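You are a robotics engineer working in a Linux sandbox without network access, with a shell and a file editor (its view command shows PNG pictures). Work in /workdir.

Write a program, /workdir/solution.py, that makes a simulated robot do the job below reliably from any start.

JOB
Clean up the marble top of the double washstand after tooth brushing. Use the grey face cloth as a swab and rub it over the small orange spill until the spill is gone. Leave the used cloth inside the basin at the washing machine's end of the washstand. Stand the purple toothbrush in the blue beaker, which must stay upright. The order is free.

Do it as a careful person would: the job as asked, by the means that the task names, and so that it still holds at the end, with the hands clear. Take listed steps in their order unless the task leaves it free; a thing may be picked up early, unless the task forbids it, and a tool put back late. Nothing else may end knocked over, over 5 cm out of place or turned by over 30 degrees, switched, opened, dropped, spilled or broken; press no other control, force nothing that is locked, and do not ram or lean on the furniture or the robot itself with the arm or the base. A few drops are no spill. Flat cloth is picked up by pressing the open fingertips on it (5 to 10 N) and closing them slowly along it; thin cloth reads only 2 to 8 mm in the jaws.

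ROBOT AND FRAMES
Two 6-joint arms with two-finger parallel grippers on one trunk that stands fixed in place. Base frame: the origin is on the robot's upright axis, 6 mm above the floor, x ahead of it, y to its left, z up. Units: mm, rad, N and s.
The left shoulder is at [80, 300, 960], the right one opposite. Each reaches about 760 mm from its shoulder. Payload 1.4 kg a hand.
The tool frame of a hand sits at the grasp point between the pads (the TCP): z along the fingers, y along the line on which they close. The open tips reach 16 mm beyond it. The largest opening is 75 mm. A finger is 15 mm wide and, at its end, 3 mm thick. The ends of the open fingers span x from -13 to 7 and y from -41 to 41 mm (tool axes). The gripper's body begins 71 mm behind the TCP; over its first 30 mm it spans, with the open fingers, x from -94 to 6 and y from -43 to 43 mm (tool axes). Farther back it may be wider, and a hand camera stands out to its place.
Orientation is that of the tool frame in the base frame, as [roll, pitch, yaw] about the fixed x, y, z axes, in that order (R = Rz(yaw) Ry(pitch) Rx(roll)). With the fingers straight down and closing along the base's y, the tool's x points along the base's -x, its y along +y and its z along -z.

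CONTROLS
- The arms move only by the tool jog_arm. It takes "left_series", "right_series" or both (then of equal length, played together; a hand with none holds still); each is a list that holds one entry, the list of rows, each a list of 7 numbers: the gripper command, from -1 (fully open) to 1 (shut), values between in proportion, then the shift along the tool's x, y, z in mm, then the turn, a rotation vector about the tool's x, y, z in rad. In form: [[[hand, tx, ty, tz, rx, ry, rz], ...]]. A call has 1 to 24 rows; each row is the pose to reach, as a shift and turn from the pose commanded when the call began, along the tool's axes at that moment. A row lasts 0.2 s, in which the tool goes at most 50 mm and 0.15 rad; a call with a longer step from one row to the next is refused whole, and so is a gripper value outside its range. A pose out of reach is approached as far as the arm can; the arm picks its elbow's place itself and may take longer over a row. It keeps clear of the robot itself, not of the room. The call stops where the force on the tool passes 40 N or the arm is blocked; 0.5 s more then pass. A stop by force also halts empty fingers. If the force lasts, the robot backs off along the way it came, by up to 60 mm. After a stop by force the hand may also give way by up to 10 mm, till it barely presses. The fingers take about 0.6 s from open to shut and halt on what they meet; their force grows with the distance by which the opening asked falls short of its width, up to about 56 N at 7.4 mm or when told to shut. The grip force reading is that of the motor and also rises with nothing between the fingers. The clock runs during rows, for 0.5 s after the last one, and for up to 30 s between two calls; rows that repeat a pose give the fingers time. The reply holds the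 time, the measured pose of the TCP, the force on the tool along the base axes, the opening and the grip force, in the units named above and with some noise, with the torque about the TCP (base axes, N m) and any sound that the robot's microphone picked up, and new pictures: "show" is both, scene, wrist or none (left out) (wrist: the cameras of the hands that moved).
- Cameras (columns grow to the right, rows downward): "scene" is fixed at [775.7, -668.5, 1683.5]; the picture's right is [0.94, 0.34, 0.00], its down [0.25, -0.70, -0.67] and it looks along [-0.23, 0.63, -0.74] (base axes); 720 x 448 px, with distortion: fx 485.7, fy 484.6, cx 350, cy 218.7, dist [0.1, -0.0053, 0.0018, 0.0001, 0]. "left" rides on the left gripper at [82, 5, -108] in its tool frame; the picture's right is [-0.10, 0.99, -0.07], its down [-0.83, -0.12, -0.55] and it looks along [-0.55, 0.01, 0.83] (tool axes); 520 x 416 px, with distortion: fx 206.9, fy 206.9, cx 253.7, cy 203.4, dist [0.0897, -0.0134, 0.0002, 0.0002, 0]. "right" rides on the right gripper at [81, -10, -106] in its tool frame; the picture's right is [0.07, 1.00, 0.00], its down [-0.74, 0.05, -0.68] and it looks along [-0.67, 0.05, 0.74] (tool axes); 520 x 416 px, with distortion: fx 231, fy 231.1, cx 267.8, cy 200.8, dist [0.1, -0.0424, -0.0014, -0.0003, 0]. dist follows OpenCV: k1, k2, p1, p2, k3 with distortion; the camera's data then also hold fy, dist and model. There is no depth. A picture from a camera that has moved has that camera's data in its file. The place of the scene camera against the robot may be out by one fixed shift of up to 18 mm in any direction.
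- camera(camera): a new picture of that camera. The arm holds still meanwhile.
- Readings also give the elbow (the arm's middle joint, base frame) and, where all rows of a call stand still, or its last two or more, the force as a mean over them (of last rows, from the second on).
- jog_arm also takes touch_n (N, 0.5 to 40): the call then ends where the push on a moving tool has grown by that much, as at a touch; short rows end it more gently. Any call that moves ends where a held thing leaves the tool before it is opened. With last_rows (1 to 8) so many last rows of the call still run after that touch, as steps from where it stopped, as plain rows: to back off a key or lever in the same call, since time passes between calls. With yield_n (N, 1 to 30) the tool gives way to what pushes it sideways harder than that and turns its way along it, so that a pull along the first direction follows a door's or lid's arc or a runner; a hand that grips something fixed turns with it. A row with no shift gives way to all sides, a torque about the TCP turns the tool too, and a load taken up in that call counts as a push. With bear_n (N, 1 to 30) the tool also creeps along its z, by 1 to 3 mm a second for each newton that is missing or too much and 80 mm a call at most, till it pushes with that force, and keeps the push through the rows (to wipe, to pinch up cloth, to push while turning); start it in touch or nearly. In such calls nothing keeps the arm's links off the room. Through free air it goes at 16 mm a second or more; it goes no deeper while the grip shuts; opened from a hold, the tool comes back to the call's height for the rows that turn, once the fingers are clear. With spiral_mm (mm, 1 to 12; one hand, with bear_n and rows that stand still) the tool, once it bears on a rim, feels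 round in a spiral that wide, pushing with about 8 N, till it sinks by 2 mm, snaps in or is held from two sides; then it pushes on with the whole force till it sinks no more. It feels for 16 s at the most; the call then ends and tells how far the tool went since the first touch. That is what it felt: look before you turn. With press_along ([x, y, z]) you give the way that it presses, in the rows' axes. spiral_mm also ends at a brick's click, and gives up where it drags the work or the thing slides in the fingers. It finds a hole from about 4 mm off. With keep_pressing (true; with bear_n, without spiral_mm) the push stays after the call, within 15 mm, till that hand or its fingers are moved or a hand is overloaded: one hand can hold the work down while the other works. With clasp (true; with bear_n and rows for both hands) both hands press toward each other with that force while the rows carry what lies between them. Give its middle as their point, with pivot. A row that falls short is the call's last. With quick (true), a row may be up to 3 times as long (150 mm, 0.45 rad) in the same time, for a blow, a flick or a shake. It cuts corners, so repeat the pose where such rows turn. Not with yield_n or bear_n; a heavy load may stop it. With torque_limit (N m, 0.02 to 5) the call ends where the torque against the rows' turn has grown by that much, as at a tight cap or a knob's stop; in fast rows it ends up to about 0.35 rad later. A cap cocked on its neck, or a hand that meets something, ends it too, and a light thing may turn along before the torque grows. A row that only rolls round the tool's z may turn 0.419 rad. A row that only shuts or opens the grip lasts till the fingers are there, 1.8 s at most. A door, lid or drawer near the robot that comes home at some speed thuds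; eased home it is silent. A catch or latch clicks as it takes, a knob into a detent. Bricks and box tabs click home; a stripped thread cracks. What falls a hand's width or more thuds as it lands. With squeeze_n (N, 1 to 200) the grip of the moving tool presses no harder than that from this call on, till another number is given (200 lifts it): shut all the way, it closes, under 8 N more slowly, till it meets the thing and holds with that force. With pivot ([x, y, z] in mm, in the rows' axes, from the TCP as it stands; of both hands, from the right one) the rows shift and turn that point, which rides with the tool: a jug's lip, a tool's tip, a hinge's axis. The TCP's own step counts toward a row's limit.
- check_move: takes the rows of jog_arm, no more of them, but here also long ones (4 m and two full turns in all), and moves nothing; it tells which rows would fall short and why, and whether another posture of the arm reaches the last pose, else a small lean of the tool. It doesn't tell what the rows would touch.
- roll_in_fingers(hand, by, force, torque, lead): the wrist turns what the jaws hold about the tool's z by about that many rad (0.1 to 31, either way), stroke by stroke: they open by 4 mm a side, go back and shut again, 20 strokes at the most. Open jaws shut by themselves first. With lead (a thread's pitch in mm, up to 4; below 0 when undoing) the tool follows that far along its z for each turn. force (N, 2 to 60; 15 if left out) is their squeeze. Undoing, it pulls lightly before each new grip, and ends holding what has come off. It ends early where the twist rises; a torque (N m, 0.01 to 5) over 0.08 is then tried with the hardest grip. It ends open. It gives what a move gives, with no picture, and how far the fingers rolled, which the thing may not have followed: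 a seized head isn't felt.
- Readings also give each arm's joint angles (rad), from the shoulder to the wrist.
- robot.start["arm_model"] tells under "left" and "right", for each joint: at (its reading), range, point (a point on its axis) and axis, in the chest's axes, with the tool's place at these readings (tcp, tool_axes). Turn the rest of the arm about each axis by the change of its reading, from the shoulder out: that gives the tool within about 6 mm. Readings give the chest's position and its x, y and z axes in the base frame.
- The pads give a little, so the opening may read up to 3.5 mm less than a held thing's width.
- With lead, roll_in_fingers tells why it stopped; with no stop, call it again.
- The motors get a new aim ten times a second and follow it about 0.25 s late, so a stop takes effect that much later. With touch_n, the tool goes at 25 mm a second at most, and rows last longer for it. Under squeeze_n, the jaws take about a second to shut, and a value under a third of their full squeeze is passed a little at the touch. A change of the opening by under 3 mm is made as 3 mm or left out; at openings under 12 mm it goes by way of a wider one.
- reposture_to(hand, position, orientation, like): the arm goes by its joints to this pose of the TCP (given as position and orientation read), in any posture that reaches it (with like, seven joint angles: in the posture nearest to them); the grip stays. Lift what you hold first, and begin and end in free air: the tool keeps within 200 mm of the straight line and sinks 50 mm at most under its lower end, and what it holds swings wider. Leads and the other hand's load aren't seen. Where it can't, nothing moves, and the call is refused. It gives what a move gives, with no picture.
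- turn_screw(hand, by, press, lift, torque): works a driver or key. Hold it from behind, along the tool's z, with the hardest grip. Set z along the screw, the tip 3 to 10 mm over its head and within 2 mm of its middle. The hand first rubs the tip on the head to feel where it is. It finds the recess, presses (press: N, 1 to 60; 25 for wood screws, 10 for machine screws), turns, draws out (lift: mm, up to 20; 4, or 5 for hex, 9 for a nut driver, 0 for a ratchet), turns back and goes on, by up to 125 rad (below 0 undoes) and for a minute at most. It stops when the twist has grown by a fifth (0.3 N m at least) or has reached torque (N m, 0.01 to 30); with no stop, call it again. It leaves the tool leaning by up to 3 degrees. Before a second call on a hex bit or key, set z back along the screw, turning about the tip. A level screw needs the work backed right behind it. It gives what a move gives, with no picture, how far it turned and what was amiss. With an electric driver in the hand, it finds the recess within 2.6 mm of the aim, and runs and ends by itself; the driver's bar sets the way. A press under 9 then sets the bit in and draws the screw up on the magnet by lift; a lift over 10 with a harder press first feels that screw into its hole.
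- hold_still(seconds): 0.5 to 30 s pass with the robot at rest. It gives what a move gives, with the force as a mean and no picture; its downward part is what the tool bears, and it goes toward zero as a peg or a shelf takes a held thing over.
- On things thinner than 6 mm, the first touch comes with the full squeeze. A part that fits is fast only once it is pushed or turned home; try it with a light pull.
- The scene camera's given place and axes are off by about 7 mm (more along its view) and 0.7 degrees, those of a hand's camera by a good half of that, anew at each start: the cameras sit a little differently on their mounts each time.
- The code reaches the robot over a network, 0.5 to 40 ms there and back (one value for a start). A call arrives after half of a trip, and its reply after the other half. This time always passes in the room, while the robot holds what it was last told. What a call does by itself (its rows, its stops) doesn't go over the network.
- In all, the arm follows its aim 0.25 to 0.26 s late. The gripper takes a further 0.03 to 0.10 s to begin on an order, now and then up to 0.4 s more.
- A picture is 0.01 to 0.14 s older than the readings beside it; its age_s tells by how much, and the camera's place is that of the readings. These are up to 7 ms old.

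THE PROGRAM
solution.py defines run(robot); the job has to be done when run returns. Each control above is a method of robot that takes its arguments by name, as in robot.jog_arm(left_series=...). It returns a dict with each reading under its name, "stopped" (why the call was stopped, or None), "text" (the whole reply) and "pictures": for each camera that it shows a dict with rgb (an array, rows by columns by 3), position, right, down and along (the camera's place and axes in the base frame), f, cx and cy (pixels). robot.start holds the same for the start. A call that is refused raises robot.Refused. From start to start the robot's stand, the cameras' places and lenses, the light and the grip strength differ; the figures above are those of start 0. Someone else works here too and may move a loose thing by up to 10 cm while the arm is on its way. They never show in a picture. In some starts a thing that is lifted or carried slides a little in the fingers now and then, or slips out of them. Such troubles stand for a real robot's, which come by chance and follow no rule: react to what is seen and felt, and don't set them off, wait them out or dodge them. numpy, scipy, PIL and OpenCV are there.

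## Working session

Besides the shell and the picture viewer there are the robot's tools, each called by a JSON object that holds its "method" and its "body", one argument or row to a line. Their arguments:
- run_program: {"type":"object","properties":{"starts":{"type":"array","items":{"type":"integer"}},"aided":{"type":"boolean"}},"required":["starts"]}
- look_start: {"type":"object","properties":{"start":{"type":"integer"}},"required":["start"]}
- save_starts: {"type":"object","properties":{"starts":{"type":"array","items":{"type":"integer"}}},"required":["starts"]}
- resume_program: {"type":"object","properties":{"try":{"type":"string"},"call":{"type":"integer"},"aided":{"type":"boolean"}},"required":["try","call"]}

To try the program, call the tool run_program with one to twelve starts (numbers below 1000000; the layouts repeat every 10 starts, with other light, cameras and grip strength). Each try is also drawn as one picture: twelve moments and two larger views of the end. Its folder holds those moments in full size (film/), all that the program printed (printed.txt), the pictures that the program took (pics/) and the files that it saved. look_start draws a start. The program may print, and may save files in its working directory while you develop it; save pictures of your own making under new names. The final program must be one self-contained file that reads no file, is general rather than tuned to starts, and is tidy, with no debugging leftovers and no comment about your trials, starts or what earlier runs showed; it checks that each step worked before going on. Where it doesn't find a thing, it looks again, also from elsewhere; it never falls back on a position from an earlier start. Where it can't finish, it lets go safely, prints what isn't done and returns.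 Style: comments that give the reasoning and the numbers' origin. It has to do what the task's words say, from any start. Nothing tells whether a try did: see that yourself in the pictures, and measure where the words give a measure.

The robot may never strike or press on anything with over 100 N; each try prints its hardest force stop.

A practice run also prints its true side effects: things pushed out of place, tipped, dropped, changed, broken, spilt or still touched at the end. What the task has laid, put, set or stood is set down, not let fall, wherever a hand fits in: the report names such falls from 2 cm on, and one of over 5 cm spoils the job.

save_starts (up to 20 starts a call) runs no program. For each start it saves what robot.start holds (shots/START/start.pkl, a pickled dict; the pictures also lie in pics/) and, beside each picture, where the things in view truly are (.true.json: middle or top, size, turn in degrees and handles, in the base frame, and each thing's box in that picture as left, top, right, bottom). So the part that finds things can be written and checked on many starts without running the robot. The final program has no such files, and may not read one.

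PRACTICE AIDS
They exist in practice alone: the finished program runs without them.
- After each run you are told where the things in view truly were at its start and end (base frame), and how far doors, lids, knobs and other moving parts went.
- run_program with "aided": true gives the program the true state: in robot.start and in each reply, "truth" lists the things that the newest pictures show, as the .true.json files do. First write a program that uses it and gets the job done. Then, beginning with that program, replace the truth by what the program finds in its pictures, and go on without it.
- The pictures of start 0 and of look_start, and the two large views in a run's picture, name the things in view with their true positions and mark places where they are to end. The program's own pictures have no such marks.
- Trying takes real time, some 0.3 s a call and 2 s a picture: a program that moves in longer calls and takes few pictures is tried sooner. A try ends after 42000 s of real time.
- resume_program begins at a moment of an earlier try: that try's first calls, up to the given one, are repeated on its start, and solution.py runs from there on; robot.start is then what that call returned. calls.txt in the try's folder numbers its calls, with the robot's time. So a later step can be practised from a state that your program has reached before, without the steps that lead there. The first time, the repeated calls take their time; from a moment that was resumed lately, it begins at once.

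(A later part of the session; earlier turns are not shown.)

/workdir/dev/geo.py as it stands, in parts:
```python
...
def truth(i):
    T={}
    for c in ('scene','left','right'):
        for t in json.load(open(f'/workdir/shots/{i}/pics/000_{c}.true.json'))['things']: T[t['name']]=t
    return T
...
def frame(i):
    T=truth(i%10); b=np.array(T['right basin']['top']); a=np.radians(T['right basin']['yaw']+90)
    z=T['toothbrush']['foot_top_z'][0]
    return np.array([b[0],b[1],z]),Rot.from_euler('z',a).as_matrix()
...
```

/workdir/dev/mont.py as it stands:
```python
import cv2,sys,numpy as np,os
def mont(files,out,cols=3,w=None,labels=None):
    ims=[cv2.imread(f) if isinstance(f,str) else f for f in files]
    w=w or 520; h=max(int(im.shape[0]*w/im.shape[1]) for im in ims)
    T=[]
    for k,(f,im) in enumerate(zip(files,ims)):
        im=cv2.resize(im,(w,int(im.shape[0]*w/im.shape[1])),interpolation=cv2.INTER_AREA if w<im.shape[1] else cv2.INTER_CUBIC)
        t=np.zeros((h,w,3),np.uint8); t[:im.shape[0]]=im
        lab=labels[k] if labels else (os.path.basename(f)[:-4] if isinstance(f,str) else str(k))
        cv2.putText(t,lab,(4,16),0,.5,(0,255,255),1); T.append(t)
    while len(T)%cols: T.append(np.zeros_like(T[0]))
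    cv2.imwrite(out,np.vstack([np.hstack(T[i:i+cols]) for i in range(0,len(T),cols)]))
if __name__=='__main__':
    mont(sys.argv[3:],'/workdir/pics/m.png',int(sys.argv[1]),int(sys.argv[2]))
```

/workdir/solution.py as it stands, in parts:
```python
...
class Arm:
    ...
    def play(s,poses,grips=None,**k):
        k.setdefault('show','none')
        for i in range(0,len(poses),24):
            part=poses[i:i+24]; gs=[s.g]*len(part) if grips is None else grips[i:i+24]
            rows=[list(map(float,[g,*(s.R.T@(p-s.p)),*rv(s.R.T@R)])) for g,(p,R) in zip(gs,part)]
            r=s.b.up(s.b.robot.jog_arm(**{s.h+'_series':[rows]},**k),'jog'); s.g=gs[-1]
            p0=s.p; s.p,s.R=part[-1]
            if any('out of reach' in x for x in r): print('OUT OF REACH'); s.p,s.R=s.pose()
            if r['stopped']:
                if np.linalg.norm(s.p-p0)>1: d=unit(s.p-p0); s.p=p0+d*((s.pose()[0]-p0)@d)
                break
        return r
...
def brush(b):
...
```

View /workdir/pics/m.png

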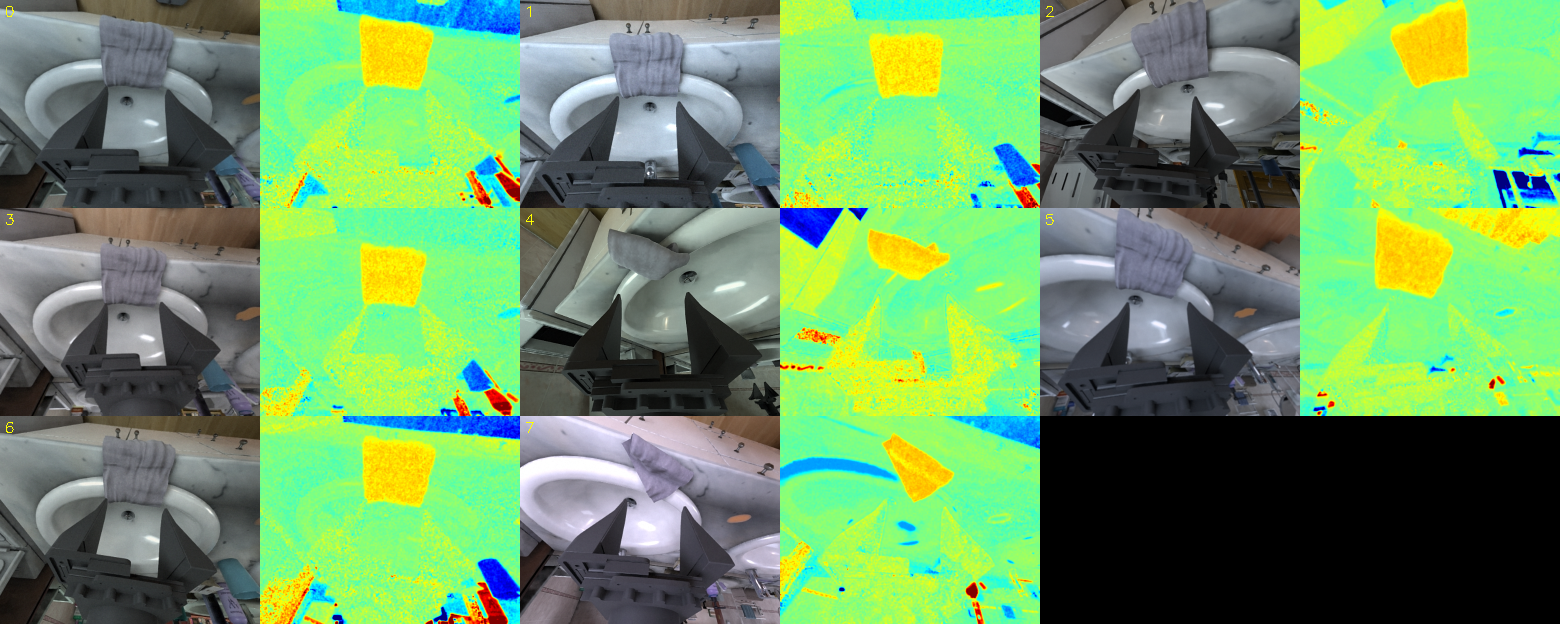

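View /workdir/pics/m2.png

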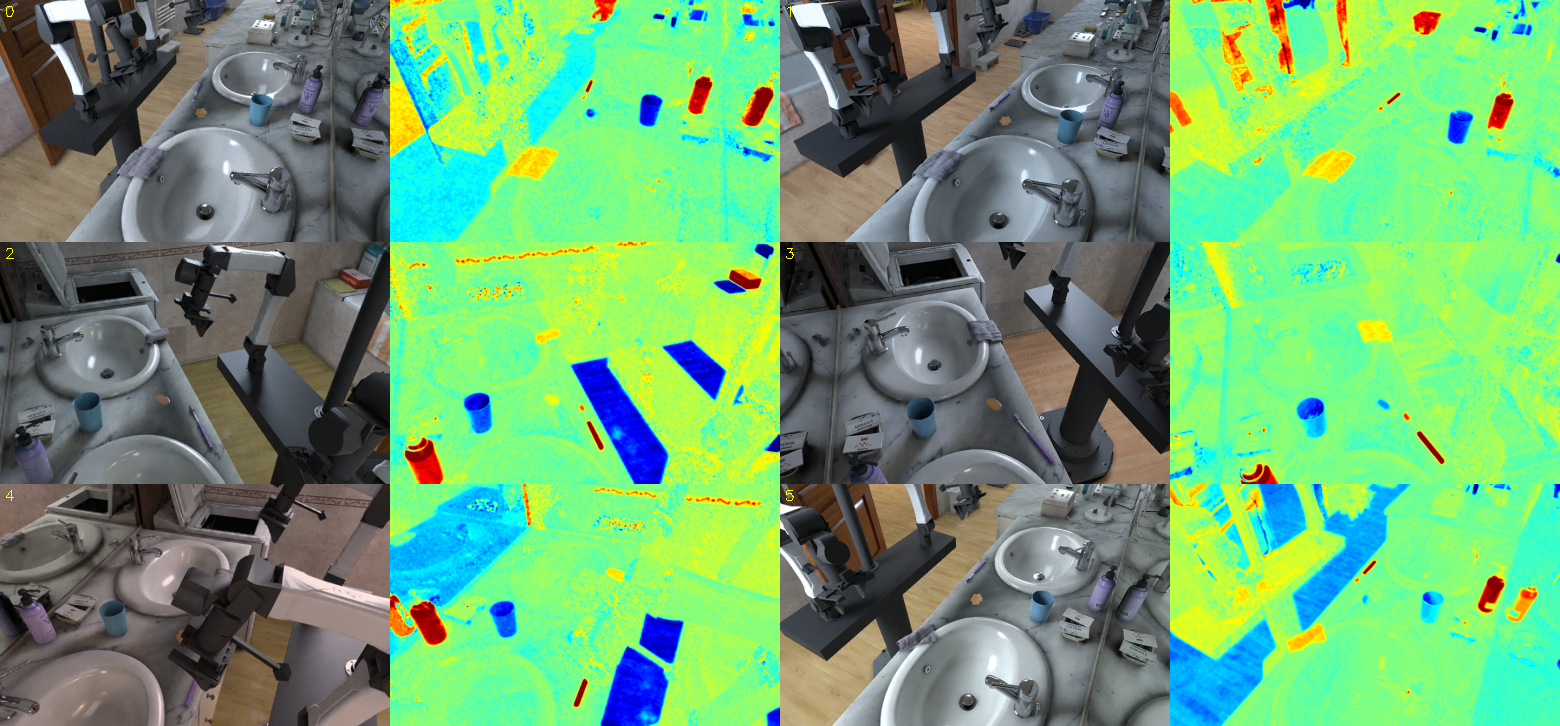

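```bash
mkdir -p /workdir/src; cd /workdir
cat > src/a_head.py <<'E'
"""Clean up the washstand: brush into the beaker, spill wiped off, cloth into the basin.

The brush goes first, because it lies so near the spill that the swab would sweep it
off the top.  The arms are soft and their readings are off by some degrees, so every
fine move is aimed by what a camera sees beside the hand, and every height is felt.
Units are mm, rad and N, in the base frame unless a name or comment says otherwise.
"""
from collections import namedtuple
from itertools import product

import cv2
import numpy as np
from scipy.optimize import least_squares
from scipy.spatial.transform import Rotation

# Shapes of the things, measured in pictures.  Sizes may be off by some percent.
HANDLE_LENGTH = 110.0     # the purple part of the brush, from its butt to its neck
HANDLE_RADIUS = 6.0
BRISTLES_AT = 169.0       # from the butt to the middle of the bristles
NECK_AT = 128.0           # from the butt to where a 15 mm finger fits on the bare neck
BEAKER_HEIGHT = 105.0
BEAKER_RADII = (32.0, 39.5)   # at its foot and at its rim
BEAKER_FLOOR = 5.0        # thickness of its bottom
RIM_HEIGHT = 22.0         # a basin's rim over the marble
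BASIN_DEPTH = 121.0       # a basin's floor under the marble
DRAIN_RADIUS = 30.0

# Where things are sought: ahead of the robot and within its reach, which leaves out
# their images in the mirror, and at any height that a washstand can have.
SEARCH_X = (270.0, 900.0)
SEARCH_Y = (-850.0, 650.0)
SEARCH_Z = (800.0, 930.0)

TIP = np.array([0.0, 0.0, 16.0])          # the fingertips in the tool frame
UP = np.array([0.0, 0.0, 1.0])
FLAT = np.array([1.0, 1.0, 0.0])
FINGERS_DOWN = np.diag([-1.0, 1.0, -1.0])

Pose = namedtuple("Pose", "p R")          # place of the TCP, and the tool's axes as columns
Brush = namedtuple("Brush", "butt axis")  # end of the handle, and the way to the head


class Trouble(Exception):
    """A step did not work; the message says what was seen or felt."""


def unit(v):
    return np.asarray(v, float) / np.linalg.norm(v)


def length(v):
    return np.linalg.norm(v, axis=-1)


def turn(vector):
    return Rotation.from_rotvec(vector).as_matrix()


def turn_between(start, end):
    return Rotation.from_matrix(end @ start.T).as_rotvec()


def level_way(heading):
    return np.array([np.cos(heading), np.sin(heading), 0.0])


def at_height(point, z):
    return np.array([point[0], point[1], z])


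def attitude(heading, lean, roll=0.0):
    """Tool axes with the fingers leaning outward from straight down, toward heading."""
    return Rotation.from_euler("ZYZ", [heading, -lean, roll]).as_matrix() @ FINGERS_DOWN


def shifted(pose, by):
    return Pose(pose.p + by, pose.R)


def circle(centre, radius, count=24):
    angles = np.arange(count) * 2 * np.pi / count
    return centre + radius * np.c_[np.cos(angles), np.sin(angles), np.zeros(count)]


def in_search(points):
    x, y = points[..., 0], points[..., 1]
    return (SEARCH_X[0] < x) & (x < SEARCH_X[1]) & (SEARCH_Y[0] < y) & (y < SEARCH_Y[1])


E
cat > src/b_see.py <<'E'
# ------------------------------------------------------------------------------ seeing

class Picture:
    """A picture with its camera's geometry and two colour maps that ignore shading.

    purple is log(red * blue) / 2 - log(green) and orange is log(red / blue).  Both are
    0 on marble and ceramic, because the colours are first balanced on these.  balls
    holds the robot as rows of x, y, z and radius, to tell what it hides.
    """

    def __init__(self, data, balls, gain=None):
        self.eye = np.array(data["position"], float)
        self.axes = np.array([data["right"], data["down"], data["along"]], float)
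        self.lens = np.array([[data["f"], 0, data["cx"]],
                              [0, data.get("fy", data["f"]), data["cy"]], [0, 0, 1.0]])
        self.dist = np.array(data.get("dist", np.zeros(5)), float)
        self.balls = balls[length(balls[:, :3] - self.eye) > balls[:, 3] + 10]
        rgb = cv2.GaussianBlur(np.asarray(data["rgb"], np.float32), (0, 0), 0.8)
        self.size = np.array(rgb.shape[1::-1])
        self.gain = self.white_balance(rgb) if gain is None else gain
        # Adding 6 grey levels calms the grain in the dark; clipped pixels have no colour.
        red, green, blue = np.moveaxis(np.log(rgb * self.gain + 6), 2, 0)
        sound = rgb.max(axis=2) < 248
        self.purple = ((red + blue) / 2 - green) * sound
        self.orange = (red - blue) * sound
        self.light = (red + green + blue) / 3

    def white_balance(self, rgb):
        """Gains that turn the brighter half of the washstand's top grey."""
        pixels = np.mgrid[0:self.size[0]:4, 0:self.size[1]:4].reshape(2, -1).T
        on_top = in_search(self.on_level(pixels, np.mean(SEARCH_Z)))
        if on_top.sum() > 200:
            pixels = pixels[on_top]
        colours = rgb[pixels[:, 1], pixels[:, 0]] + 1
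        colours = colours[colours.max(axis=1) < 248]
        grey = colours.mean(axis=1)
        return np.median((grey[:, None] / colours)[grey >= np.median(grey)], axis=0)

    def pixels(self, points):
        """Where points show; those behind or far beside the lens come out at -1."""
        x, y, depth = np.moveaxis((points - self.eye) @ self.axes.T, -1, 0)
        x, y = x / np.maximum(depth, 1), y / np.maximum(depth, 1)
        k1, k2, p1, p2, k3 = self.dist
        r2 = x * x + y * y
        bend = 1 + r2 * (k1 + r2 * (k2 + r2 * k3))
        bent = np.stack([x * bend + 2 * p1 * x * y + p2 * (r2 + 2 * x * x),
                         y * bend + 2 * p2 * x * y + p1 * (r2 + 2 * y * y)], axis=-1)
        ahead = ((depth > 1) & (r2 < 3))[..., None]
        return np.where(ahead, bent * np.diag(self.lens)[:2] + self.lens[:2, 2], -1.0)

    def rays(self, pixels):
        pixels = np.asarray(pixels, float)
        plain = cv2.undistortPoints(pixels.reshape(-1, 1, 2).copy(), self.lens, self.dist)
        rays = np.c_[plain[:, 0], np.ones(len(plain))] @ self.axes
        return (rays / length(rays)[:, None]).reshape(pixels.shape[:-1] + (3,))

    def on_level(self, pixels, z):
        rays = self.rays(pixels)
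        return self.eye + rays * (z - self.eye[2]) / np.minimum(rays[..., 2:], -1e-3)

    def pixel_size(self, points):
        return (points - self.eye) @ self.axes[2] / self.lens[0, 0]

    def pixel_area(self, points):
        """The area of a level surface that one pixel covers at these points."""
        height = np.abs(self.eye[2] - points[..., 2])
        return self.pixel_size(points) ** 3 * self.lens[0, 0] / np.maximum(height, 1)

    def sample(self, image, points):
        where = self.pixels(points).astype(np.float32)
        values = cv2.remap(image, where.reshape(len(where), -1, 2), None, cv2.INTER_LINEAR)
        return values.reshape(where.shape[:-1])

    def shows(self, points):
        """Whether each point is inside the picture and not behind the robot."""
        where = self.pixels(points)
        inside = np.all((where > 1) & (where < self.size - 2), axis=-1)
        sight, centres = points - self.eye, self.balls[:, :3] - self.eye
        far = length(sight)[..., None]
        along = (sight / far) @ centres.T
        within = length(centres) ** 2 - along ** 2 < self.balls[:, 3] ** 2
        return inside & ~np.any(within & (along > 0) & (along < far), axis=-1)


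def blobs(mask, least):
    """The pixels of each connected patch that has at least so many."""
    count, labels, stats, _ = cv2.connectedComponentsWithStats(mask.astype(np.uint8))
    return [np.argwhere(labels == i)[:, ::-1] for i in range(1, count)
            if stats[i, cv2.CC_STAT_AREA] >= least]


def level_grid(centre, reach, step):
    """A square of points round centre, for a view from above at a known scale."""
    steps = np.arange(-reach, reach + step / 2, step)
    x, y = np.meshgrid(steps, steps, indexing="ij")
    return centre + np.stack([x, y, np.zeros_like(x)], axis=-1)


def best(rated):
    """The thing with the lowest cost among (cost, thing) pairs, or None."""
    return min(rated, key=lambda pair: pair[0])[1] if rated else None


def find_spill(picture, top):
    """The middle of the spill: a compact orange patch with grey marble all round it.

    The wooden floor is as orange, but its patches border on the robot or are far larger.
    """
    found = []
    for blob in blobs(picture.orange > 0.2, 25):      # the spill has 0.4 to 0.9
        points = picture.on_level(blob, top)
        areas = picture.pixel_area(points)
        middle = np.average(points, axis=0, weights=areas)
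        radius = length(points - middle).max()
        if not (in_search(middle) and areas.sum() > 500 and radius < 65):
            continue
        ring = circle(middle, radius + 12)
        marble = picture.shows(ring) & (np.abs(picture.sample(picture.orange, ring)) < 0.12)
        if marble.mean() > 0.7:
            found.append((-areas.sum() * marble.mean(), middle))
    return best(found)


def find_brush(picture, top):
    """The brush lying on the top: a thin purple bar, with lilac bristles beyond one end."""
    found = []
    for blob in blobs(picture.purple > 0.13, 30):     # handle 0.25 to 0.6, cloth 0.06
        strength = picture.purple[blob[:, 1], blob[:, 0]]
        blob = blob[strength > 0.5 * np.percentile(strength, 90)]
        points = picture.on_level(blob, top + HANDLE_RADIUS)
        middle = points.mean(axis=0)
        if not in_search(middle) or len(points) < 20:
            continue
        axis = np.linalg.svd(points - middle, full_matrices=False)[2][0]
        side = np.cross(UP, axis)
        along = (points - middle) @ axis
        misfit = abs(np.ptp(along) / HANDLE_LENGTH - 1)
        # A 12 mm bar spreads by 3.5 mm plus blur; the 65 mm soap bottle by about 19 mm.
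        if misfit > 0.3 or np.std((points - middle) @ side) > 8:
            continue
        middle = middle + axis * (along.max() + along.min()) / 2
        heads = [head_evidence(picture, middle, way) for way in (axis, -axis)]
        if abs(heads[0] - heads[1]) > 0.04:
            axis = axis if heads[0] > heads[1] else -axis
            # Reckon from the neck's end of the handle, as the fingers go next to that.
            butt = middle + axis * (np.ptp(along) / 2 - HANDLE_LENGTH)
            found.append((misfit, Brush(butt, axis)))
    return best(found)


def head_evidence(picture, middle, axis):
    """How much the picture shows lilac bristles and a pale neck that way from a handle."""
    butt = middle - axis * HANDLE_LENGTH / 2
    patch = level_grid(butt + axis * BRISTLES_AT + 5 * UP, 16, 2)
    lilac = np.percentile(picture.sample(picture.purple, patch), 90)
    along, across = np.meshgrid(np.arange(118, 150, 4), np.arange(-14, 15, 2), indexing="ij")
    strip = butt + along[..., None] * axis + across[..., None] * np.cross(UP, axis)
    profile = picture.sample(picture.light, strip).mean(axis=0)
    ridge = profile[5:-5].max() - max(profile[:5].min(), profile[-5:].min())
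    return min(lilac, 0.15) + 0.3 * np.clip(ridge, 0, 0.3)


def find_beaker(picture, top):
    """The middle of the rim of an upright beaker, fitted to a blue patch's outline."""
    ways = circle(np.zeros(3), 1.0, 20)[:, :2].T
    shape = np.r_[circle(np.zeros(3), BEAKER_RADII[0], 36),
                  circle(BEAKER_HEIGHT * UP, BEAKER_RADII[1], 36)]
    found = []
    # Blue is orange's opposite; the purple things are bluish too, but rich in purple.
    blue = -picture.orange - 2 * np.maximum(picture.purple, 0)
    for blob in blobs(blue > 0.16, 250):
        seed = picture.on_level(blob.mean(axis=0), top + BEAKER_HEIGHT / 2)
        if not in_search(seed):
            continue
        extent, scale = (blob @ ways).max(axis=0), picture.pixel_size(seed)

        def misfit(foot, extent=extent, scale=scale):
            outline = (picture.pixels(foot + shape) @ ways).max(axis=0)
            # The foot is only loosely tied to the top: the camera's pitch may be off.
            return np.r_[(outline - extent) * scale, 0.15 * (foot[2] - top)]

        fit = least_squares(misfit, at_height(seed, top), loss="soft_l1", f_scale=1.5)
        error = np.abs(fit.fun[:-1]).mean()
        if error < 3.0 and abs(fit.x[2] - top) < 50:
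            found.append((error, fit.x + BEAKER_HEIGHT * UP))
    return best(found)


def cloth_mask(picture):
    """The cloth's grey has a purple tinge of about 0.06; stains add some orange."""
    purple = cv2.GaussianBlur(picture.purple, (0, 0), 2)
    orange = cv2.GaussianBlur(picture.orange, (0, 0), 2)
    mask = (purple > 0.03) & (purple < 0.13) & (np.abs(orange) < 0.17)
    return cv2.morphologyEx(mask.astype(np.uint8), cv2.MORPH_OPEN, np.ones((5, 5), np.uint8))


def find_cloth(picture, level):
    """The middle of the cloth, taken to lie at about that level."""
    found = []
    for blob in blobs(cloth_mask(picture), 150):
        points = picture.on_level(blob, level)
        keep = picture.shows(points) & in_search(points)
        if keep.mean() < 0.4:
            continue
        areas = picture.pixel_area(points[keep])
        middle = np.average(points[keep], axis=0, weights=areas)
        spread = np.average(length(points[keep] - middle), weights=areas)
        # Spread out it covers 17000 mm2, crumpled a quarter of that.
        if 2500 < areas.sum() < 30000 and spread < 75:
            tinge = np.median(picture.purple[blob[keep, 1], blob[keep, 0]])
            found.append((-min(areas.sum(), 8000) * (tinge - 0.03), middle))
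    return best(found)


def find_drain(picture, top, near):
    """The drain within 200 mm of near: a dark disc in smooth, bright ceramic."""
    step = 3.0
    grid = level_grid(at_height(near, top - BASIN_DEPTH), 260, step)
    light = picture.sample(picture.light, grid)
    radius = length(level_grid(np.zeros(3), 2 * DRAIN_RADIUS, step))

    def mean_over(image, inner, outer):
        band = ((radius >= inner * DRAIN_RADIUS) & (radius <= outer * DRAIN_RADIUS))
        return cv2.filter2D(image.astype(np.float32), -1, band / band.sum())

    ceramic = mean_over(light, 1.4, 1.9)
    rough = np.sqrt(np.maximum(mean_over(light ** 2, 1.4, 1.9) - ceramic ** 2, 0))
    score = ceramic - mean_over(light, 0.0, 1.0) - 2 * rough
    score[mean_over(picture.shows(grid), 0.0, 1.5) < 0.99] = 0
    score[length((grid - near) * FLAT) > 200] = 0
    peak = np.unravel_index(np.argmax(score), score.shape)
    return grid[peak] if score[peak] > 0.2 else None


def find_held_butt(picture, brush):
    """Where the butt of the held brush shows, as a point at the depth it is expected at.

    A bar like the handle's last 70 mm is shifted and tilted across the line of sight
    till it is most purple, against its two flanks and against the air beyond its end.
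    The flanks keep it off the broad purple soap bottle.
    """
    sight = unit(brush.butt - picture.eye)
    if not picture.shows(brush.butt + np.outer([-10, 15, 40], brush.axis)).all():
        return None
    step, found = 1.5, []
    offsets = level_grid(np.zeros(3), 120, step)
    for tilt in np.arange(-0.45, 0.46, 0.075):
        across = turn(sight * tilt) @ np.cross(sight, brush.axis)
        shown = 70 * length(across)
        across = unit(across)
        grid = brush.butt + offsets[..., :2] @ np.array([np.cross(across, sight), across])
        purple = picture.sample(np.clip(picture.purple, 0, 0.5), grid)
        x, y, _ = np.moveaxis(level_grid(np.zeros(3), 72, step), 2, 0)
        bar, left, right, end, beyond = (
            cv2.filter2D(purple, -1, part / part.sum())
            for part in ((x > x0) & (x < x1) & (abs(y - y0) < 4) for x0, x1, y0 in (
                (0, shown, 0), (0, shown, 14), (0, shown, -14), (0, 15, 0), (-15, 0, 0))))
        score = np.minimum(bar - np.maximum(left, right), 2 * (end - beyond)) + end - beyond
        score[length(offsets) > 50] = 0
        peak = np.unravel_index(np.argmax(score), score.shape)
        if score[peak] > 0.15:
            found.append((-score[peak], grid[peak]))
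    return best(found)


E
cat > src/c_arm.py <<'E'
# ------------------------------------------------------------------------------ moving

class Linkage:
    """One arm's geometry, from robot.start["arm_model"].

    A turret carries three parallel hinges (shoulder, elbow, wrist); the last two axes
    cross in one point, the wrist's centre.  So each pose has one posture, in closed form.
    """
    JOINTS = [0, 1, 3, 4, 5, 6]       # the model's third joint is fixed

    def __init__(self, model, chest):
        self.points = np.array(model["point"])[self.JOINTS] + chest
        self.hinges = np.array([unit(model["axis"][i]) for i in self.JOINTS])
        self.angles = np.array(model["at"])[self.JOINTS]
        self.limits = np.array(model["range"])[self.JOINTS]
        self.tool = Pose(np.array(model["tcp"]) + chest, np.array(model["tool_axes"]).T)
        self.turret, shoulder, elbow, wrist, swivel, flange = self.points
        centre = swivel + self.hinges[4] * ((flange - swivel) @ self.hinges[4])
        self.centre = self.tool.R.T @ (centre - self.tool.p)
        self.shoulder = (length((shoulder - self.turret) * FLAT), shoulder[2])
        self.links = length(np.array([elbow - shoulder, wrist - elbow, centre - wrist]))
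        mirror = np.sign(self.hinges[0, 2])
        self.signs = np.array([mirror, 1, 1, 1, -mirror, -mirror])
        self.zero = self.angles - self.signs * self.bends(self.tool)

    def bends(self, pose):
        """The geometric angles of the joints for a pose, or None if it is too far."""
        upper, fore, last = self.links
        x, y, z = pose.p + pose.R @ self.centre - self.turret * FLAT
        heading = np.arctan2(y, x)
        hand = turn(-heading * UP) @ pose.R @ FINGERS_DOWN
        pitch, swivel, roll = Rotation.from_matrix(hand).as_euler("YXZ")
        out = np.hypot(x, y) - self.shoulder[0] + last * np.sin(pitch)
        up = z - self.shoulder[1] + last * np.cos(pitch)
        cosine = (out ** 2 + up ** 2 - upper ** 2 - fore ** 2) / (2 * upper * fore)
        if abs(cosine) > 1:
            return None
        elbow = np.arccos(cosine)
        shoulder = np.arctan2(out, up) - np.arctan2(fore * np.sin(elbow), upper + fore * cosine)
        return np.array([heading, shoulder, elbow, np.pi + pitch - shoulder - elbow, swivel, roll])

    def posture(self, pose):
        bends = self.bends(pose)
        return None if bends is None else self.zero + self.signs * bends

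    def slack(self, *poses):
        """The least angle that the poses leave to a joint's limit or a straight elbow."""
        least = np.inf
        for pose in poses:
            posture = self.posture(pose)
            if posture is None:
                return -1.0
            least = min(least, *(posture - self.limits[:, 0]), *(self.limits[:, 1] - posture),
                        posture[2] - self.zero[2] - 0.25)
        return least

    def forward(self, posture):
        """The tool's pose and the joints' places in a posture."""
        points, axes = np.r_[self.points, [self.tool.p]], self.tool.R
        for i in reversed(range(6)):
            swing = turn(self.hinges[i] * (posture[i] - self.angles[i]))
            points[i + 1:] = points[i] + (points[i + 1:] - points[i]) @ swing.T
            axes = swing @ axes
        return Pose(points[6], axes), points[:6]


def hand_balls(pose, opening):
    """The hand as balls (x, y, z, radius): tapering fingers, body, wrist and camera."""
    balls = [[-44, 0, -130, 36], [-44, 0, -166, 42], [20, 0, -122, 10], [88, 0, -116, 20]]
    for side in (-1, 1):
        balls += [[x, side * (opening / 2 + y), z, radius] for x, y, z, radius in
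                  ((-1, 2, 9, 7), (-5, 6, -8, 11), (-11, 11, -28, 16), (-18, 17, -50, 22))]
        balls += [[x, side * 22, -86, 30] for x in (-22, -66)]
    balls = np.array(balls, float)
    return np.c_[pose.p + balls[:, :3] @ pose.R.T, balls[:, 3]]


def arm_balls(linkage, posture, opening):
    """A whole arm as balls; its links and motors are about 90 mm thick."""
    pose, joints = linkage.forward(posture)
    centres = np.r_[np.linspace(joints[1], joints[2], 6), np.linspace(joints[2], joints[3], 6),
                    [joints[4]]]
    return np.r_[np.c_[centres, np.full(len(centres), 48.0)], hand_balls(pose, opening)]


E
cat > dev/ev.py <<'E'
import sys,glob,pickle,os
from geo import frame,truth,shot,Rot
from mont import mont
exec(''.join(open(f).read() for f in sorted(glob.glob('/workdir/src/[a-c]_*.py'))))
np.set_printoptions(precision=0,suppress=True,linewidth=220)
def pics(L):
    st={}; T={}; gains={}
    lk={h:Linkage(L[0][1]['arm_model'][h],np.array(L[0][1]['chest position'])) for h in('left','right')}
    for k,(t,r) in enumerate(L):
        st.update(r)
        for x in r.get('truth') or []: T[x['name']]=x
        for n,c in (r.get('pictures') or {}).items():
            balls=np.vstack([arm_balls(lk[h],np.array(st[h+'_joint angles'])[Linkage.JOINTS],st[h+'_gripper_width']) for h in lk])
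            p=Picture(c,balls,gains.get(n)); p.rgb=c['rgb']
            if k: gains[n]=p.gain
            yield k,t,n,p,dict(st),dict(T)
def f3(v): return '--' if v is None else '('+','.join('%d'%round(x) for x in v)+')'
E
cat > dev/t6.py <<'E'
from ev import *
for f in sorted(glob.glob('/workdir/runs/007_*/log.pkl')):
    L=pickle.load(open(f,'rb')); i=int(f.split('start')[1].split('/')[0]); o,R=frame(i); T0=truth(i); top=o[2]
    S=o+R@[-138,357,0]; C=at_height(T0['rinsing beaker']['centre'],top+105); u=level_way(np.radians(T0['toothbrush']['yaw'])); Bt=T0['toothbrush']['centre']-91*u; D=o+R@[20,0,-121]
    out={k:[] for k in('spill','brush','beaker','cloth','drain','held')}
    d=lambda a,b,n=2:f3(None if a is None else (a-b)[:n])
    for k,t,n,p,st,T in pics(L):
        tag=t[:6]+'.'+n[0]
        if t=='park': tag=n[0]
        if t in('park','spillview'): out['spill'].append(tag+d(find_spill(p,top),S))
        if t in('park','brushview','hover','touch'):
            b=find_brush(p,top); out['brush'].append(tag+('--' if b is None else d(b.butt+128*b.axis,Bt+128*u)+'%d'%np.degrees(np.arctan2(np.cross(u,b.axis)[2],u@b.axis))))
        if t=='held': h=n
        if t in('park','beakerview','stood') or t=='over' and n!=h: out['beaker'].append(tag+d(find_beaker(p,top),at_height(T['rinsing beaker']['centre'],top+105),3))
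        if t in('park','clothview','clothhover') and n!='left': out['cloth'].append(tag+d(find_cloth(p,top+12),T0['grey face cloth']['centre']))
        if t in('park','clothview','basinview') and n!='left': out['drain'].append(tag+d(find_drain(p,top,S+[150,-350,0]),D))
        if t=='over' and n!=h:
            tb=T['toothbrush']; a=np.radians(tb['tilt']); ax=level_way(np.radians(tb['yaw']))*abs(np.cos(a))+UP*np.sin(a); E=tb['centre']-91*ax
            e=find_held_butt(p,Brush(E+[8,-8,8],unit(ax+[.05,0,0]))); c=find_beaker(p,top)
            if e is None or c is None: out['held'].append(tag+f3(e)+f3(c))
            else:
                s=unit(E-p.eye); P=np.eye(3)-np.outer(s,s); s2=unit(e-p.eye); P=np.eye(3)-np.outer(s2,s2); out['held'].append(tag+f3(P@((e-c)-(E-C))))
    print(i,'\n'.join(k+' '+' '.join(v) for k,v in out.items()))
E
cd dev; time python3 t6.py
```

```text
1 spill s(2,2) l(49,-16) r-- spillv.r(11,2)
brush s(-1,9)0 l(28,-6)5 r-- brushv.l(6,-6)5 hover.l(-5,-4)4 touch.l(-6,-1)4
beaker s(-5,4,-1) l-- r(-22,-5,-3) beaker.l-- over.s(-5,4,0) over.r(-2,-4,12) stood.l(7,-4,17) stood.s(-4,0,-4)
cloth s(426,595) r(-6,-7) clothv.r(6,-3) clothh.r(0,0)
drain s(-5,14) r-- basinv.r(1,-4) clothv.r(1,2)
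held over.s(2,0,1) over.r(0,0,1)
2 spill s(1,6) l-- r(6,-13) spillv.r(6,0)
brush s(0,15)0 l(14,-11)0 r-- brushv.l(-3,-14)0 hover.l-- touch.l--
beaker s(-3,8,3) l-- r-- beaker.l-- over.s(-3,11,-1) over.r(-9,-5,8) stood.l(-8,-9,25) stood.s(-4,7,3)
cloth s(8,16) r(-9,-2) clothv.r(4,-1) clothh.r(2,1)
drain s(-3,10) r-- basinv.r(-3,-2) clothv.r(-9,-5)
held over.s(1,2,2) over.r(1,-4,-2)
3 spill s(-22,32) l(47,6) r(-7,-12) spillv.r(10,-11)
brush s(-31,46)0 l(34,8)1 r-- brushv.r(6,-8)0 hover.r(-2,-9)0 touch.r(-1,-7)0
beaker s(-22,15,16) l(14,38,21) r-- beaker.r-- over.s(-22,16,15) over.l(5,-1,43) stood.r(-18,-16,-16) stood.s(-22,21,12)
cloth s(476,617) r(-13,-2) clothv.r(-2,1) clothh.r(1,2)
drain s(-18,21) r-- basinv.r(-15,3) clothv.r(-18,3)
held over.s(1,1,1) over.l(0,3,-6)
5 spill s(-6,27) l(54,-15) r(81,18) spillv.r(29,31)
brush s(-18,37)1 l(32,-2)1 r-- brushv.l(10,-6)1 hover.l(12,-63)0 touch.l(13,-61)0
beaker s(-3,10,14) l-- r-- beaker.l-- over.s(-3,10,14) over.r(13,16,41) stood.l(10,-5,31) stood.s(-2,7,15)
cloth s(413,561) r(31,-4) clothv.r(18,3) clothh.r(7,3)
drain s(-4,11) r-- basinv.r(41,-1) clothv.r(26,-7)
held over.s(0,0,1) over.r(2,-3,0)
6 spill s(13,-6) l-- r(7,3) spillv.r(5,1)
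brush s(3,-1)0 l-- r-- brushv.r(-8,2)-1 hover.r(-17,-90)0 touch.r--
beaker s(3,0,6) l(4,10,1) r(-14,-2,4) beaker.r-- over.s(3,-2,4) over.l(-17,4,-17) stood.r(-12,3,1) stood.s(3,-1,5)
cloth s(472,516) r(10,4) clothv.r(5,-2) clothh.r(3,-1)
drain s(5,-1) r(-19,14) basinv.r(-4,8) clothv.r(-1,5)
held over.s(0,0,0) over.l(5,5,2)
7 spill s(-9,-17) l(-37,6) r(-66,-47) spillv.r(-8,-31)
brush s(-19,-9)0 l(-36,0)-1 r-- brushv.l(-14,2)-1 hover.l-- touch.l--
beaker s(-12,0,14) l-- r-- beaker.l-- over.s(-12,-1,13) over.r(-22,-23,-31) stood.l(-12,6,-14) stood.s(-12,-2,12)
cloth s(-13,-27) r(-47,-3) clothv.r(-9,-8) clothh.r(-7,-3)
drain s(-17,-13) r-- basinv.r(-38,-4) clothv.r--
held over.s(5,0,-1) over.r(2,0,4)
8 spill s-- l(-24,8) r(-9,-25) spillv.r(15,15)
brush s(-10,27)0 l(-22,10)-1 r-- brushv.l(-10,10)-1 hover.l(5,9)-1 touch.l(7,9)-1
beaker s(-13,8,14) l-- r(-18,-7,-1) beaker.l-- over.s(-13,9,14) over.r(3,2,26) stood.l(-17,13,-7) stood.s(-8,5,8)
cloth s(153,-528) r(1,-7) clothv.r(8,-2) clothh.r(2,2)
drain s-- r-- basinv.r(14,-1) clothv.r(8,2)
held over.s(3,2,0) over.r(-3,1,-5)
9 spill s(6,-1) l(9,-2) r(-14,-27) spillv.r(9,-7)
brush s(2,3)0 l(2,5)-1 r-- brushv.l(1,2)-1 hover.l(-6,-60)-1 touch.l(-4,-59)-1
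beaker s(-2,-3,4) l-- r-- beaker.l-- over.s(-2,-1,3) over.r(-12,-11,-3) stood.l(-3,5,12) stood.s(-2,-1,3)
cloth s(-1,7) r(-2,0) clothv.r(7,3) clothh.r(10,3)
drain s(-4,2) r-- basinv.r(-13,-1) clothv.r--
held over.s(3,1,0) over.r(1,-2,0)
real	0m8.839s
user	0m10.499s
sys	0m0.401s
```

```bash
cd /workdir/dev; cat > t7.py <<'E'
from ev import *
ims=[]
for f in sorted(glob.glob('/workdir/runs/007_*/log.pkl')):
    L=pickle.load(open(f,'rb')); i=int(f.split('start')[1].split('/')[0]); last=None
    for k,t,n,p,st,T in pics(L):
        if t in('start','park','brushview','hover','touch'):
            c=(T['toothbrush']['centre'],T['toothbrush']['yaw'])
            if last and c!=last: print(i,k,t,st['time'],last,'->',c)
            last=c
        if t=='beakerview' and i in(1,3) or t=='touch' and i in(2,6,7) or t=='held' and i in(1,2,7): ims.append(p.rgb[...,::-1].copy())
mont(ims,'/workdir/pics/m.png',4,390)
E
python3 t7.py; grep -B2 -A2 "OUT OF" ../runs/007_start9/out.txt | cut -c1-150
```

```text
5 13 hover 11.9 ([441.0, 191.0, 866.0], -94.0) -> ([454.0, 135.0, 866.0], -94.0)
6 12 hover 12.3 ([385.0, -71.0, 882.0], -90.0) -> ([367.0, -162.0, 882.0], -90.0)
9 13 hover 11.2 ([422.0, 206.0, 877.0], -90.0) -> ([415.0, 150.0, 877.0], -91.0)
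[150]  r t 205.4 p [ 635.7 -250.8  918.6] e [ 1.1 -5.7 15.7] [-1.1 -0.4  0.3] F [-9.1, -2.5, -3.9]  w 37.4 
[151]  r t 206.6 p [ 633.9 -249.4 1019.7] e [-0.7 -4.3 16.8] [-0.8 -0.3 -0. ] F [-5.3, -1.2, -4.1]  w 75.0 
OUT OF REACH
[152]  r t 208.7 p [ 586.  -272.2 1027.8] e [0. 0. 0.] [0. 0. 0.] F [-3.4, 0.8, -0.5]  w 75.0 
[154]  r t 211.2 p [ 301.6 -328.2 1078. ] e [ 1.6  1.8 -2. ] [ 0.   0.1 -0.3] F [0.6, -1.2, 0.3]  w 75.0 
```

View /workdir/pics/m.png

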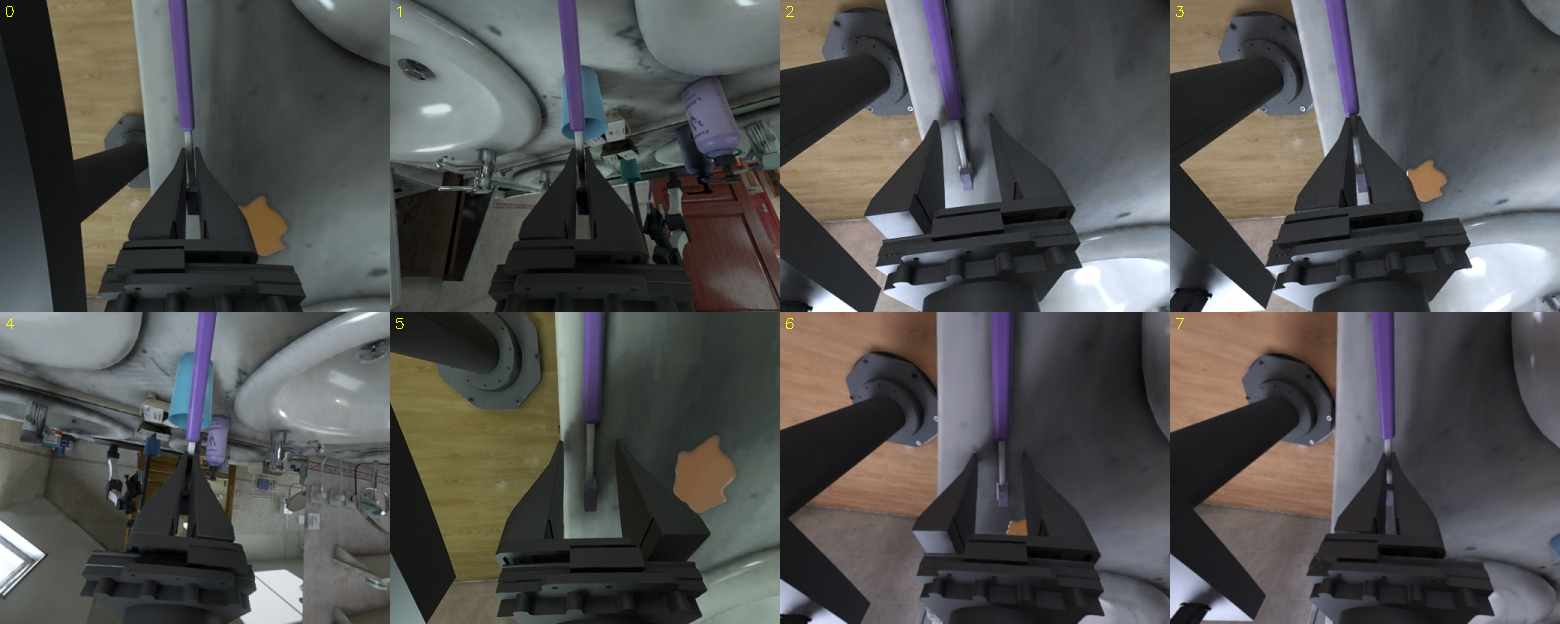

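```bash
cd /workdir/runs; for s in 1 5 7; do echo == $s; awk '/^lean/{f=1} f' 007_start$s/out.txt | grep -v cloth | sed -n '3,9p' | cut -c1-150; done; echo; for s in 1 2 3 5 6 7 8 9; do echo $s $(grep "grip r\|wipe" 007_start$s/out.txt | sed 's/.* w //' ); done; grep -B9 -A3 "grip r" 007_start9/out.txt | cut -c1-140 | tail -22
```

```text
== 1
[68]  r t 73.5 p [ 426.2  109.1 1011.9] e [ 1.4 -2.   3. ] [ 0.7 -0.5 -1.2] F [0.1, -0.1, -0.1]  w 2.2 
[69]  r t 75.2 p [425.3 111.8 923.9] e [0.5 0.7 5. ] [ 0.7 -0.5 -0.2] F [-7.4, -9.0, -2.3]  w 2.2 
[70] touch r t 76.3 p [426.1 112.3 918.5] e [1.3 1.2 7.6] [ 0.9 -0.6 -0.2] F [-0.8, -0.8, 0.7] [0.07, 0.02, 1.55] w 2.2 
[71] touch r t 77.5 p [425.3 111.9 909.8] e [0.5 0.8 6.9] [ 0.6 -0.5 -0.2] F [-1.5, -0.5, 0.8] [-0.77, -1.07, 0.8] w 2.2 
[72] touch r t 78.6 p [426.3 113.1 905.3] e [ 1.5  2.  10.4] [ 1.  -0.7 -0.2] F [0.5, -0.5, 1.3] [-0.15, 0.16, 2.25] w 2.2 
[73] touch r t 79.7 p [428.4 114.8 898.7] e [ 3.6  3.7 11.8] [ 1.4 -1.3 -0.3] F [0.9, 2.2, 1.6] [1.83, 2.89, 2.45] w 2.2 
[74] touch r t 80.8 p [430.5 116.6 897.6] e [ 5.7  5.5 18.7] [ 2.  -2.  -0.3] F [2.5, 5.1, 5.0] [3.12, 5.36, 6.18] w 2.2 
== 5
[70]  r t 86.7 p [515.3  67.  996.5] e [ 0.5 -3.4  4.4] [ 0.6 -0.6 -1. ] F [-7.7, -8.4, -3.0]  w 2.1 
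[71]  r t 88.5 p [516.4  69.6 909.1] e [ 1.6 -0.8  7. ] [ 0.6 -0.9 -0.5] F [-11.1, -11.1, -2.7]  w 2.1 
[72] touch r t 89.6 p [516.6  71.3 904.9] e [ 1.8  0.9 10.8] [ 0.8 -1.1 -0.4] F [0.6, 1.2, 2.0] [0.68, 0.59, 2.35] w 2.1 
[73] touch r t 90.7 p [516.7  71.  896.1] e [ 1.9  0.6 10. ] [ 0.7 -0.9 -0.4] F [-1.0, 0.3, 1.5] [-0.93, -0.58, 1.52] w 2.1 
[74] touch r t 91.8 p [517.5  72.2 890.7] e [ 2.7  1.8 12.6] [ 0.9 -1.2 -0.4] F [0.2, 0.7, 3.0] [0.11, 0.42, 2.45] w 2.1 
[75] touch r t 93.0 p [519.3  74.1 886.6] e [ 4.5  3.7 16.5] [ 1.4 -1.8 -0.4] F [2.2, 2.2, 3.9] [1.96, 2.29, 4.45] w 2.1 
[76] touch r t 94.1 p [523.3  76.5 886. ] e [ 8.5  6.1 23.9] [ 2.1 -2.9 -0.7] F [4.8, 4.4, 6.2] [4.81, 4.88, 6.61] w 2.1 
== 7
[69]  r t 77.1 p [555.5 106.9 990.9] e [ 0.7 -5.4  1. ] [-0.1  0.4 -1. ] F [-4.9, -4.7, -1.4]  w 2.2 
[70]  r t 78.9 p [555.4 114.1 907.2] e [0.6 1.8 7.3] [ 0.5 -0.8 -0.3] F [-9.0, -8.8, -0.6]  w 2.2 
[71] touch r t 80.0 p [556.6 114.5 903.9] e [ 1.8  2.2 12. ] [ 0.6 -1.  -0.2] F [0.2, 0.9, 2.5] [0.42, 0.67, 2.51] w 2.2 
[72] touch r t 81.1 p [555.7 113.7 893.9] e [ 0.9  1.4 10. ] [ 0.4 -0.7 -0.1] F [0.0, 0.5, 1.2] [0.6, 1.18, 1.85] w 2.2 
[73] touch r t 82.2 p [556.3 114.2 887.8] e [ 1.5  1.9 11.9] [ 0.5 -0.8 -0.3] F [-0.2, 0.2, 1.9] [0.5, 0.54, 2.01] w 2.2 
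[74] touch r t 83.4 p [556.  113.7 877.2] e [1.2 1.4 9.3] [ 0.4 -0.6 -0.2] F [-1.4, -2.1, 0.8] [-1.41, -1.6, 1.92] w 2.2 
[75] touch r t 84.6 p [557.  112.8 871.1] e [ 2.2  0.5 11.2] [ 0.6 -0.7 -0.3] F [-4.8, -4.7, 1.6] [1.4, 1.81, 2.19] w 2.2 

1 2.4 2.2 2.2 2.2 2.2 37.2
2 8.2 3.0 3.0 3.0 3.0 37.9
3 5.3 33.9 7.0 2.2 2.2 2.2 2.2 37.5
5 2.1 2.1 2.1 2.1 2.1 37.3
6 7.6 33.2 6.4 3.6 3.6 3.6 3.6 37.2
7 2.2 2.2 2.2 2.2 2.2 37.8
8 2.2 2.2 2.2 2.2 2.2 37.0
9 7.0 stopped in row 9 (right hand): the held thing left the tool; the commanded pose is now the 4.2 4.2 4.2 4.2 37.4
[57] touch r t 59.5 p [ 427.9 -235.7  892. ] e [1.9 0.6 5. ] [ 0.1 -0.7  0.2] F [-0.3, 0.8, 2.1] [0.56, 0.66, 2.22] w 75.0 
[58] touch r t 60.6 p [ 427.7 -235.6  887.6] e [1.7 0.7 8.6] [ 0.1 -0.8  0.2] F [0.8, 1.1, 4.7] [1.53, 0.65, 5.75] w 75.0 
[59] touch r t 61.7 p [ 427.7 -235.6  887.2] e [ 1.7  0.7 16.2] [ 0.1 -0.8  0.2] F [5.6, 1.3, 9.7] [5.75, 1.6, 10.15] w 74.8 
[60]  r t 62.9 p [ 427.9 -235.7  886.9] e [ 1.9  0.6 21.9] [ 0.1 -1.1  0.2] F [6.5, 1.0, 11.6] [6.19, 1.56, 12.54] w 74.8 
[61] grip r t 76.5 p [ 426.9 -243.   889.1] e [ 0.9 -6.7 24.1] [-1.3 -1.4  0.2] F [1.0, -0.1, 2.4] [3.08, 0.59, 10.59] w 7.0 stopped in row 
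   cloth [ 6.1  2.  -9.1] [[76.0, 15.0, -4.0], [-8.0, -44.0, -18.0], [7.0, -23.0, -17.0], [19.0, 45.0, -18.0]] 0.29
[62]  r t 77.4 p [ 425.7 -247.1  927.9] e [-1.2 -4.1 13.8] [-1.4 -0.5 -0.1] F [-1.1, -0.1, -3.8]  w 4.2 
[63]  r t 78.7 p [ 426.6 -240.9 1036.6] e [-2.4 -4.7 17.6] [-1.1 -1.1 -0.8] F [0.3, -0.5, -0.1]  w 4.2 
--
[141] touch r t 194.2 p [ 643.  -248.   805.6] e [ 8.4 -2.9 37.7] [-1.2 -2.5  0.4] F [0.4, 1.1, 1.9] [1.75, 0.6, 1.52] w 4.2 
[142] touch r t 195.3 p [ 643.8 -248.4  797. ] e [ 9.2 -3.3 37.1] [-1.2 -2.5  0.4] F [0.0, 0.9, 1.5] [-0.24, 0.58, 1.82] w 4.2 
[143] touch r t 196.5 p [ 644.7 -247.9  790.2] e [10.1 -2.8 38.3] [-1.2 -2.6  0.4] F [-0.9, -0.2, 1.6] [-1.98, 0.43, 1.93] w 4.2 
[144] touch r t 197.6 p [ 643.9 -248.1  782.3] e [ 9.3 -3.  38.4] [-1.2 -2.6  0.4] F [0.1, 0.5, 1.3] [0.2, 0.86, 1.78] w 4.2 
[145] touch r t 198.7 p [ 643.9 -248.3  774. ] e [ 9.3 -3.2 38.1] [-1.2 -2.6  0.3] F [-1.5, 1.2, 1.6] [-3.91, 0.0, 2.47] w 4.2 
[146] touch r t 199.9 p [ 646.7 -248.   769.5] e [12.1 -2.9 41.6] [-1.  -3.2  0.3] F [0.0, 0.2, 2.9] [-0.44, 0.65, 2.43] w 4.2 
[147] touch r t 201.0 p [ 649.5 -247.7  767.3] e [14.9 -2.6 47.4] [-1.  -3.8  0.3] F [-4.3, -0.4, 4.5] [-4.58, -0.25, 4.0] w 4.2 
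   cloth [ 6.5  7.7 -8.3] [[0.0, 79.0, -3.0], [34.0, -2.0, -19.0], [32.0, 8.0, -13.0], [-10.0, 19.0, -14.0]] 0.18
[148]  r t 202.1 p [ 652.3 -251.6  810.8] e [ 2.8 -3.9 21.5] [-1.3 -0.9  0.3] F [3.2, 1.7, -1.1]  w 4.2 
[149] grip r t 203.9 p [ 651.2 -252.1  810.1] e [ 1.7 -4.4 20.8] [-1.  -0.7  0.3] F [4.4, 1.6, -1.5] [3.57, 1.09, -1.28] w 37.4 
   cloth [  6.8  10.1 -48.1] [[-7.0, 80.0, -46.0], [30.0, -5.0, -64.0], [37.0, 4.0, -61.0], [-5.0, 21.0, -60.0]] 0.21
[150]  r t 205.4 p [ 635.7 -250.8  918.6] e [ 1.1 -5.7 15.7] [-1.1 -0.4  0.3] F [-9.1, -2.5, -3.9]  w 37.4 
[151]  r t 206.6 p [ 633.9 -249.4 1019.7] e [-0.7 -4.3 16.8] [-0.8 -0.3 -0. ] F [-5.3, -1.2, -4.1]  w 75.0 
```

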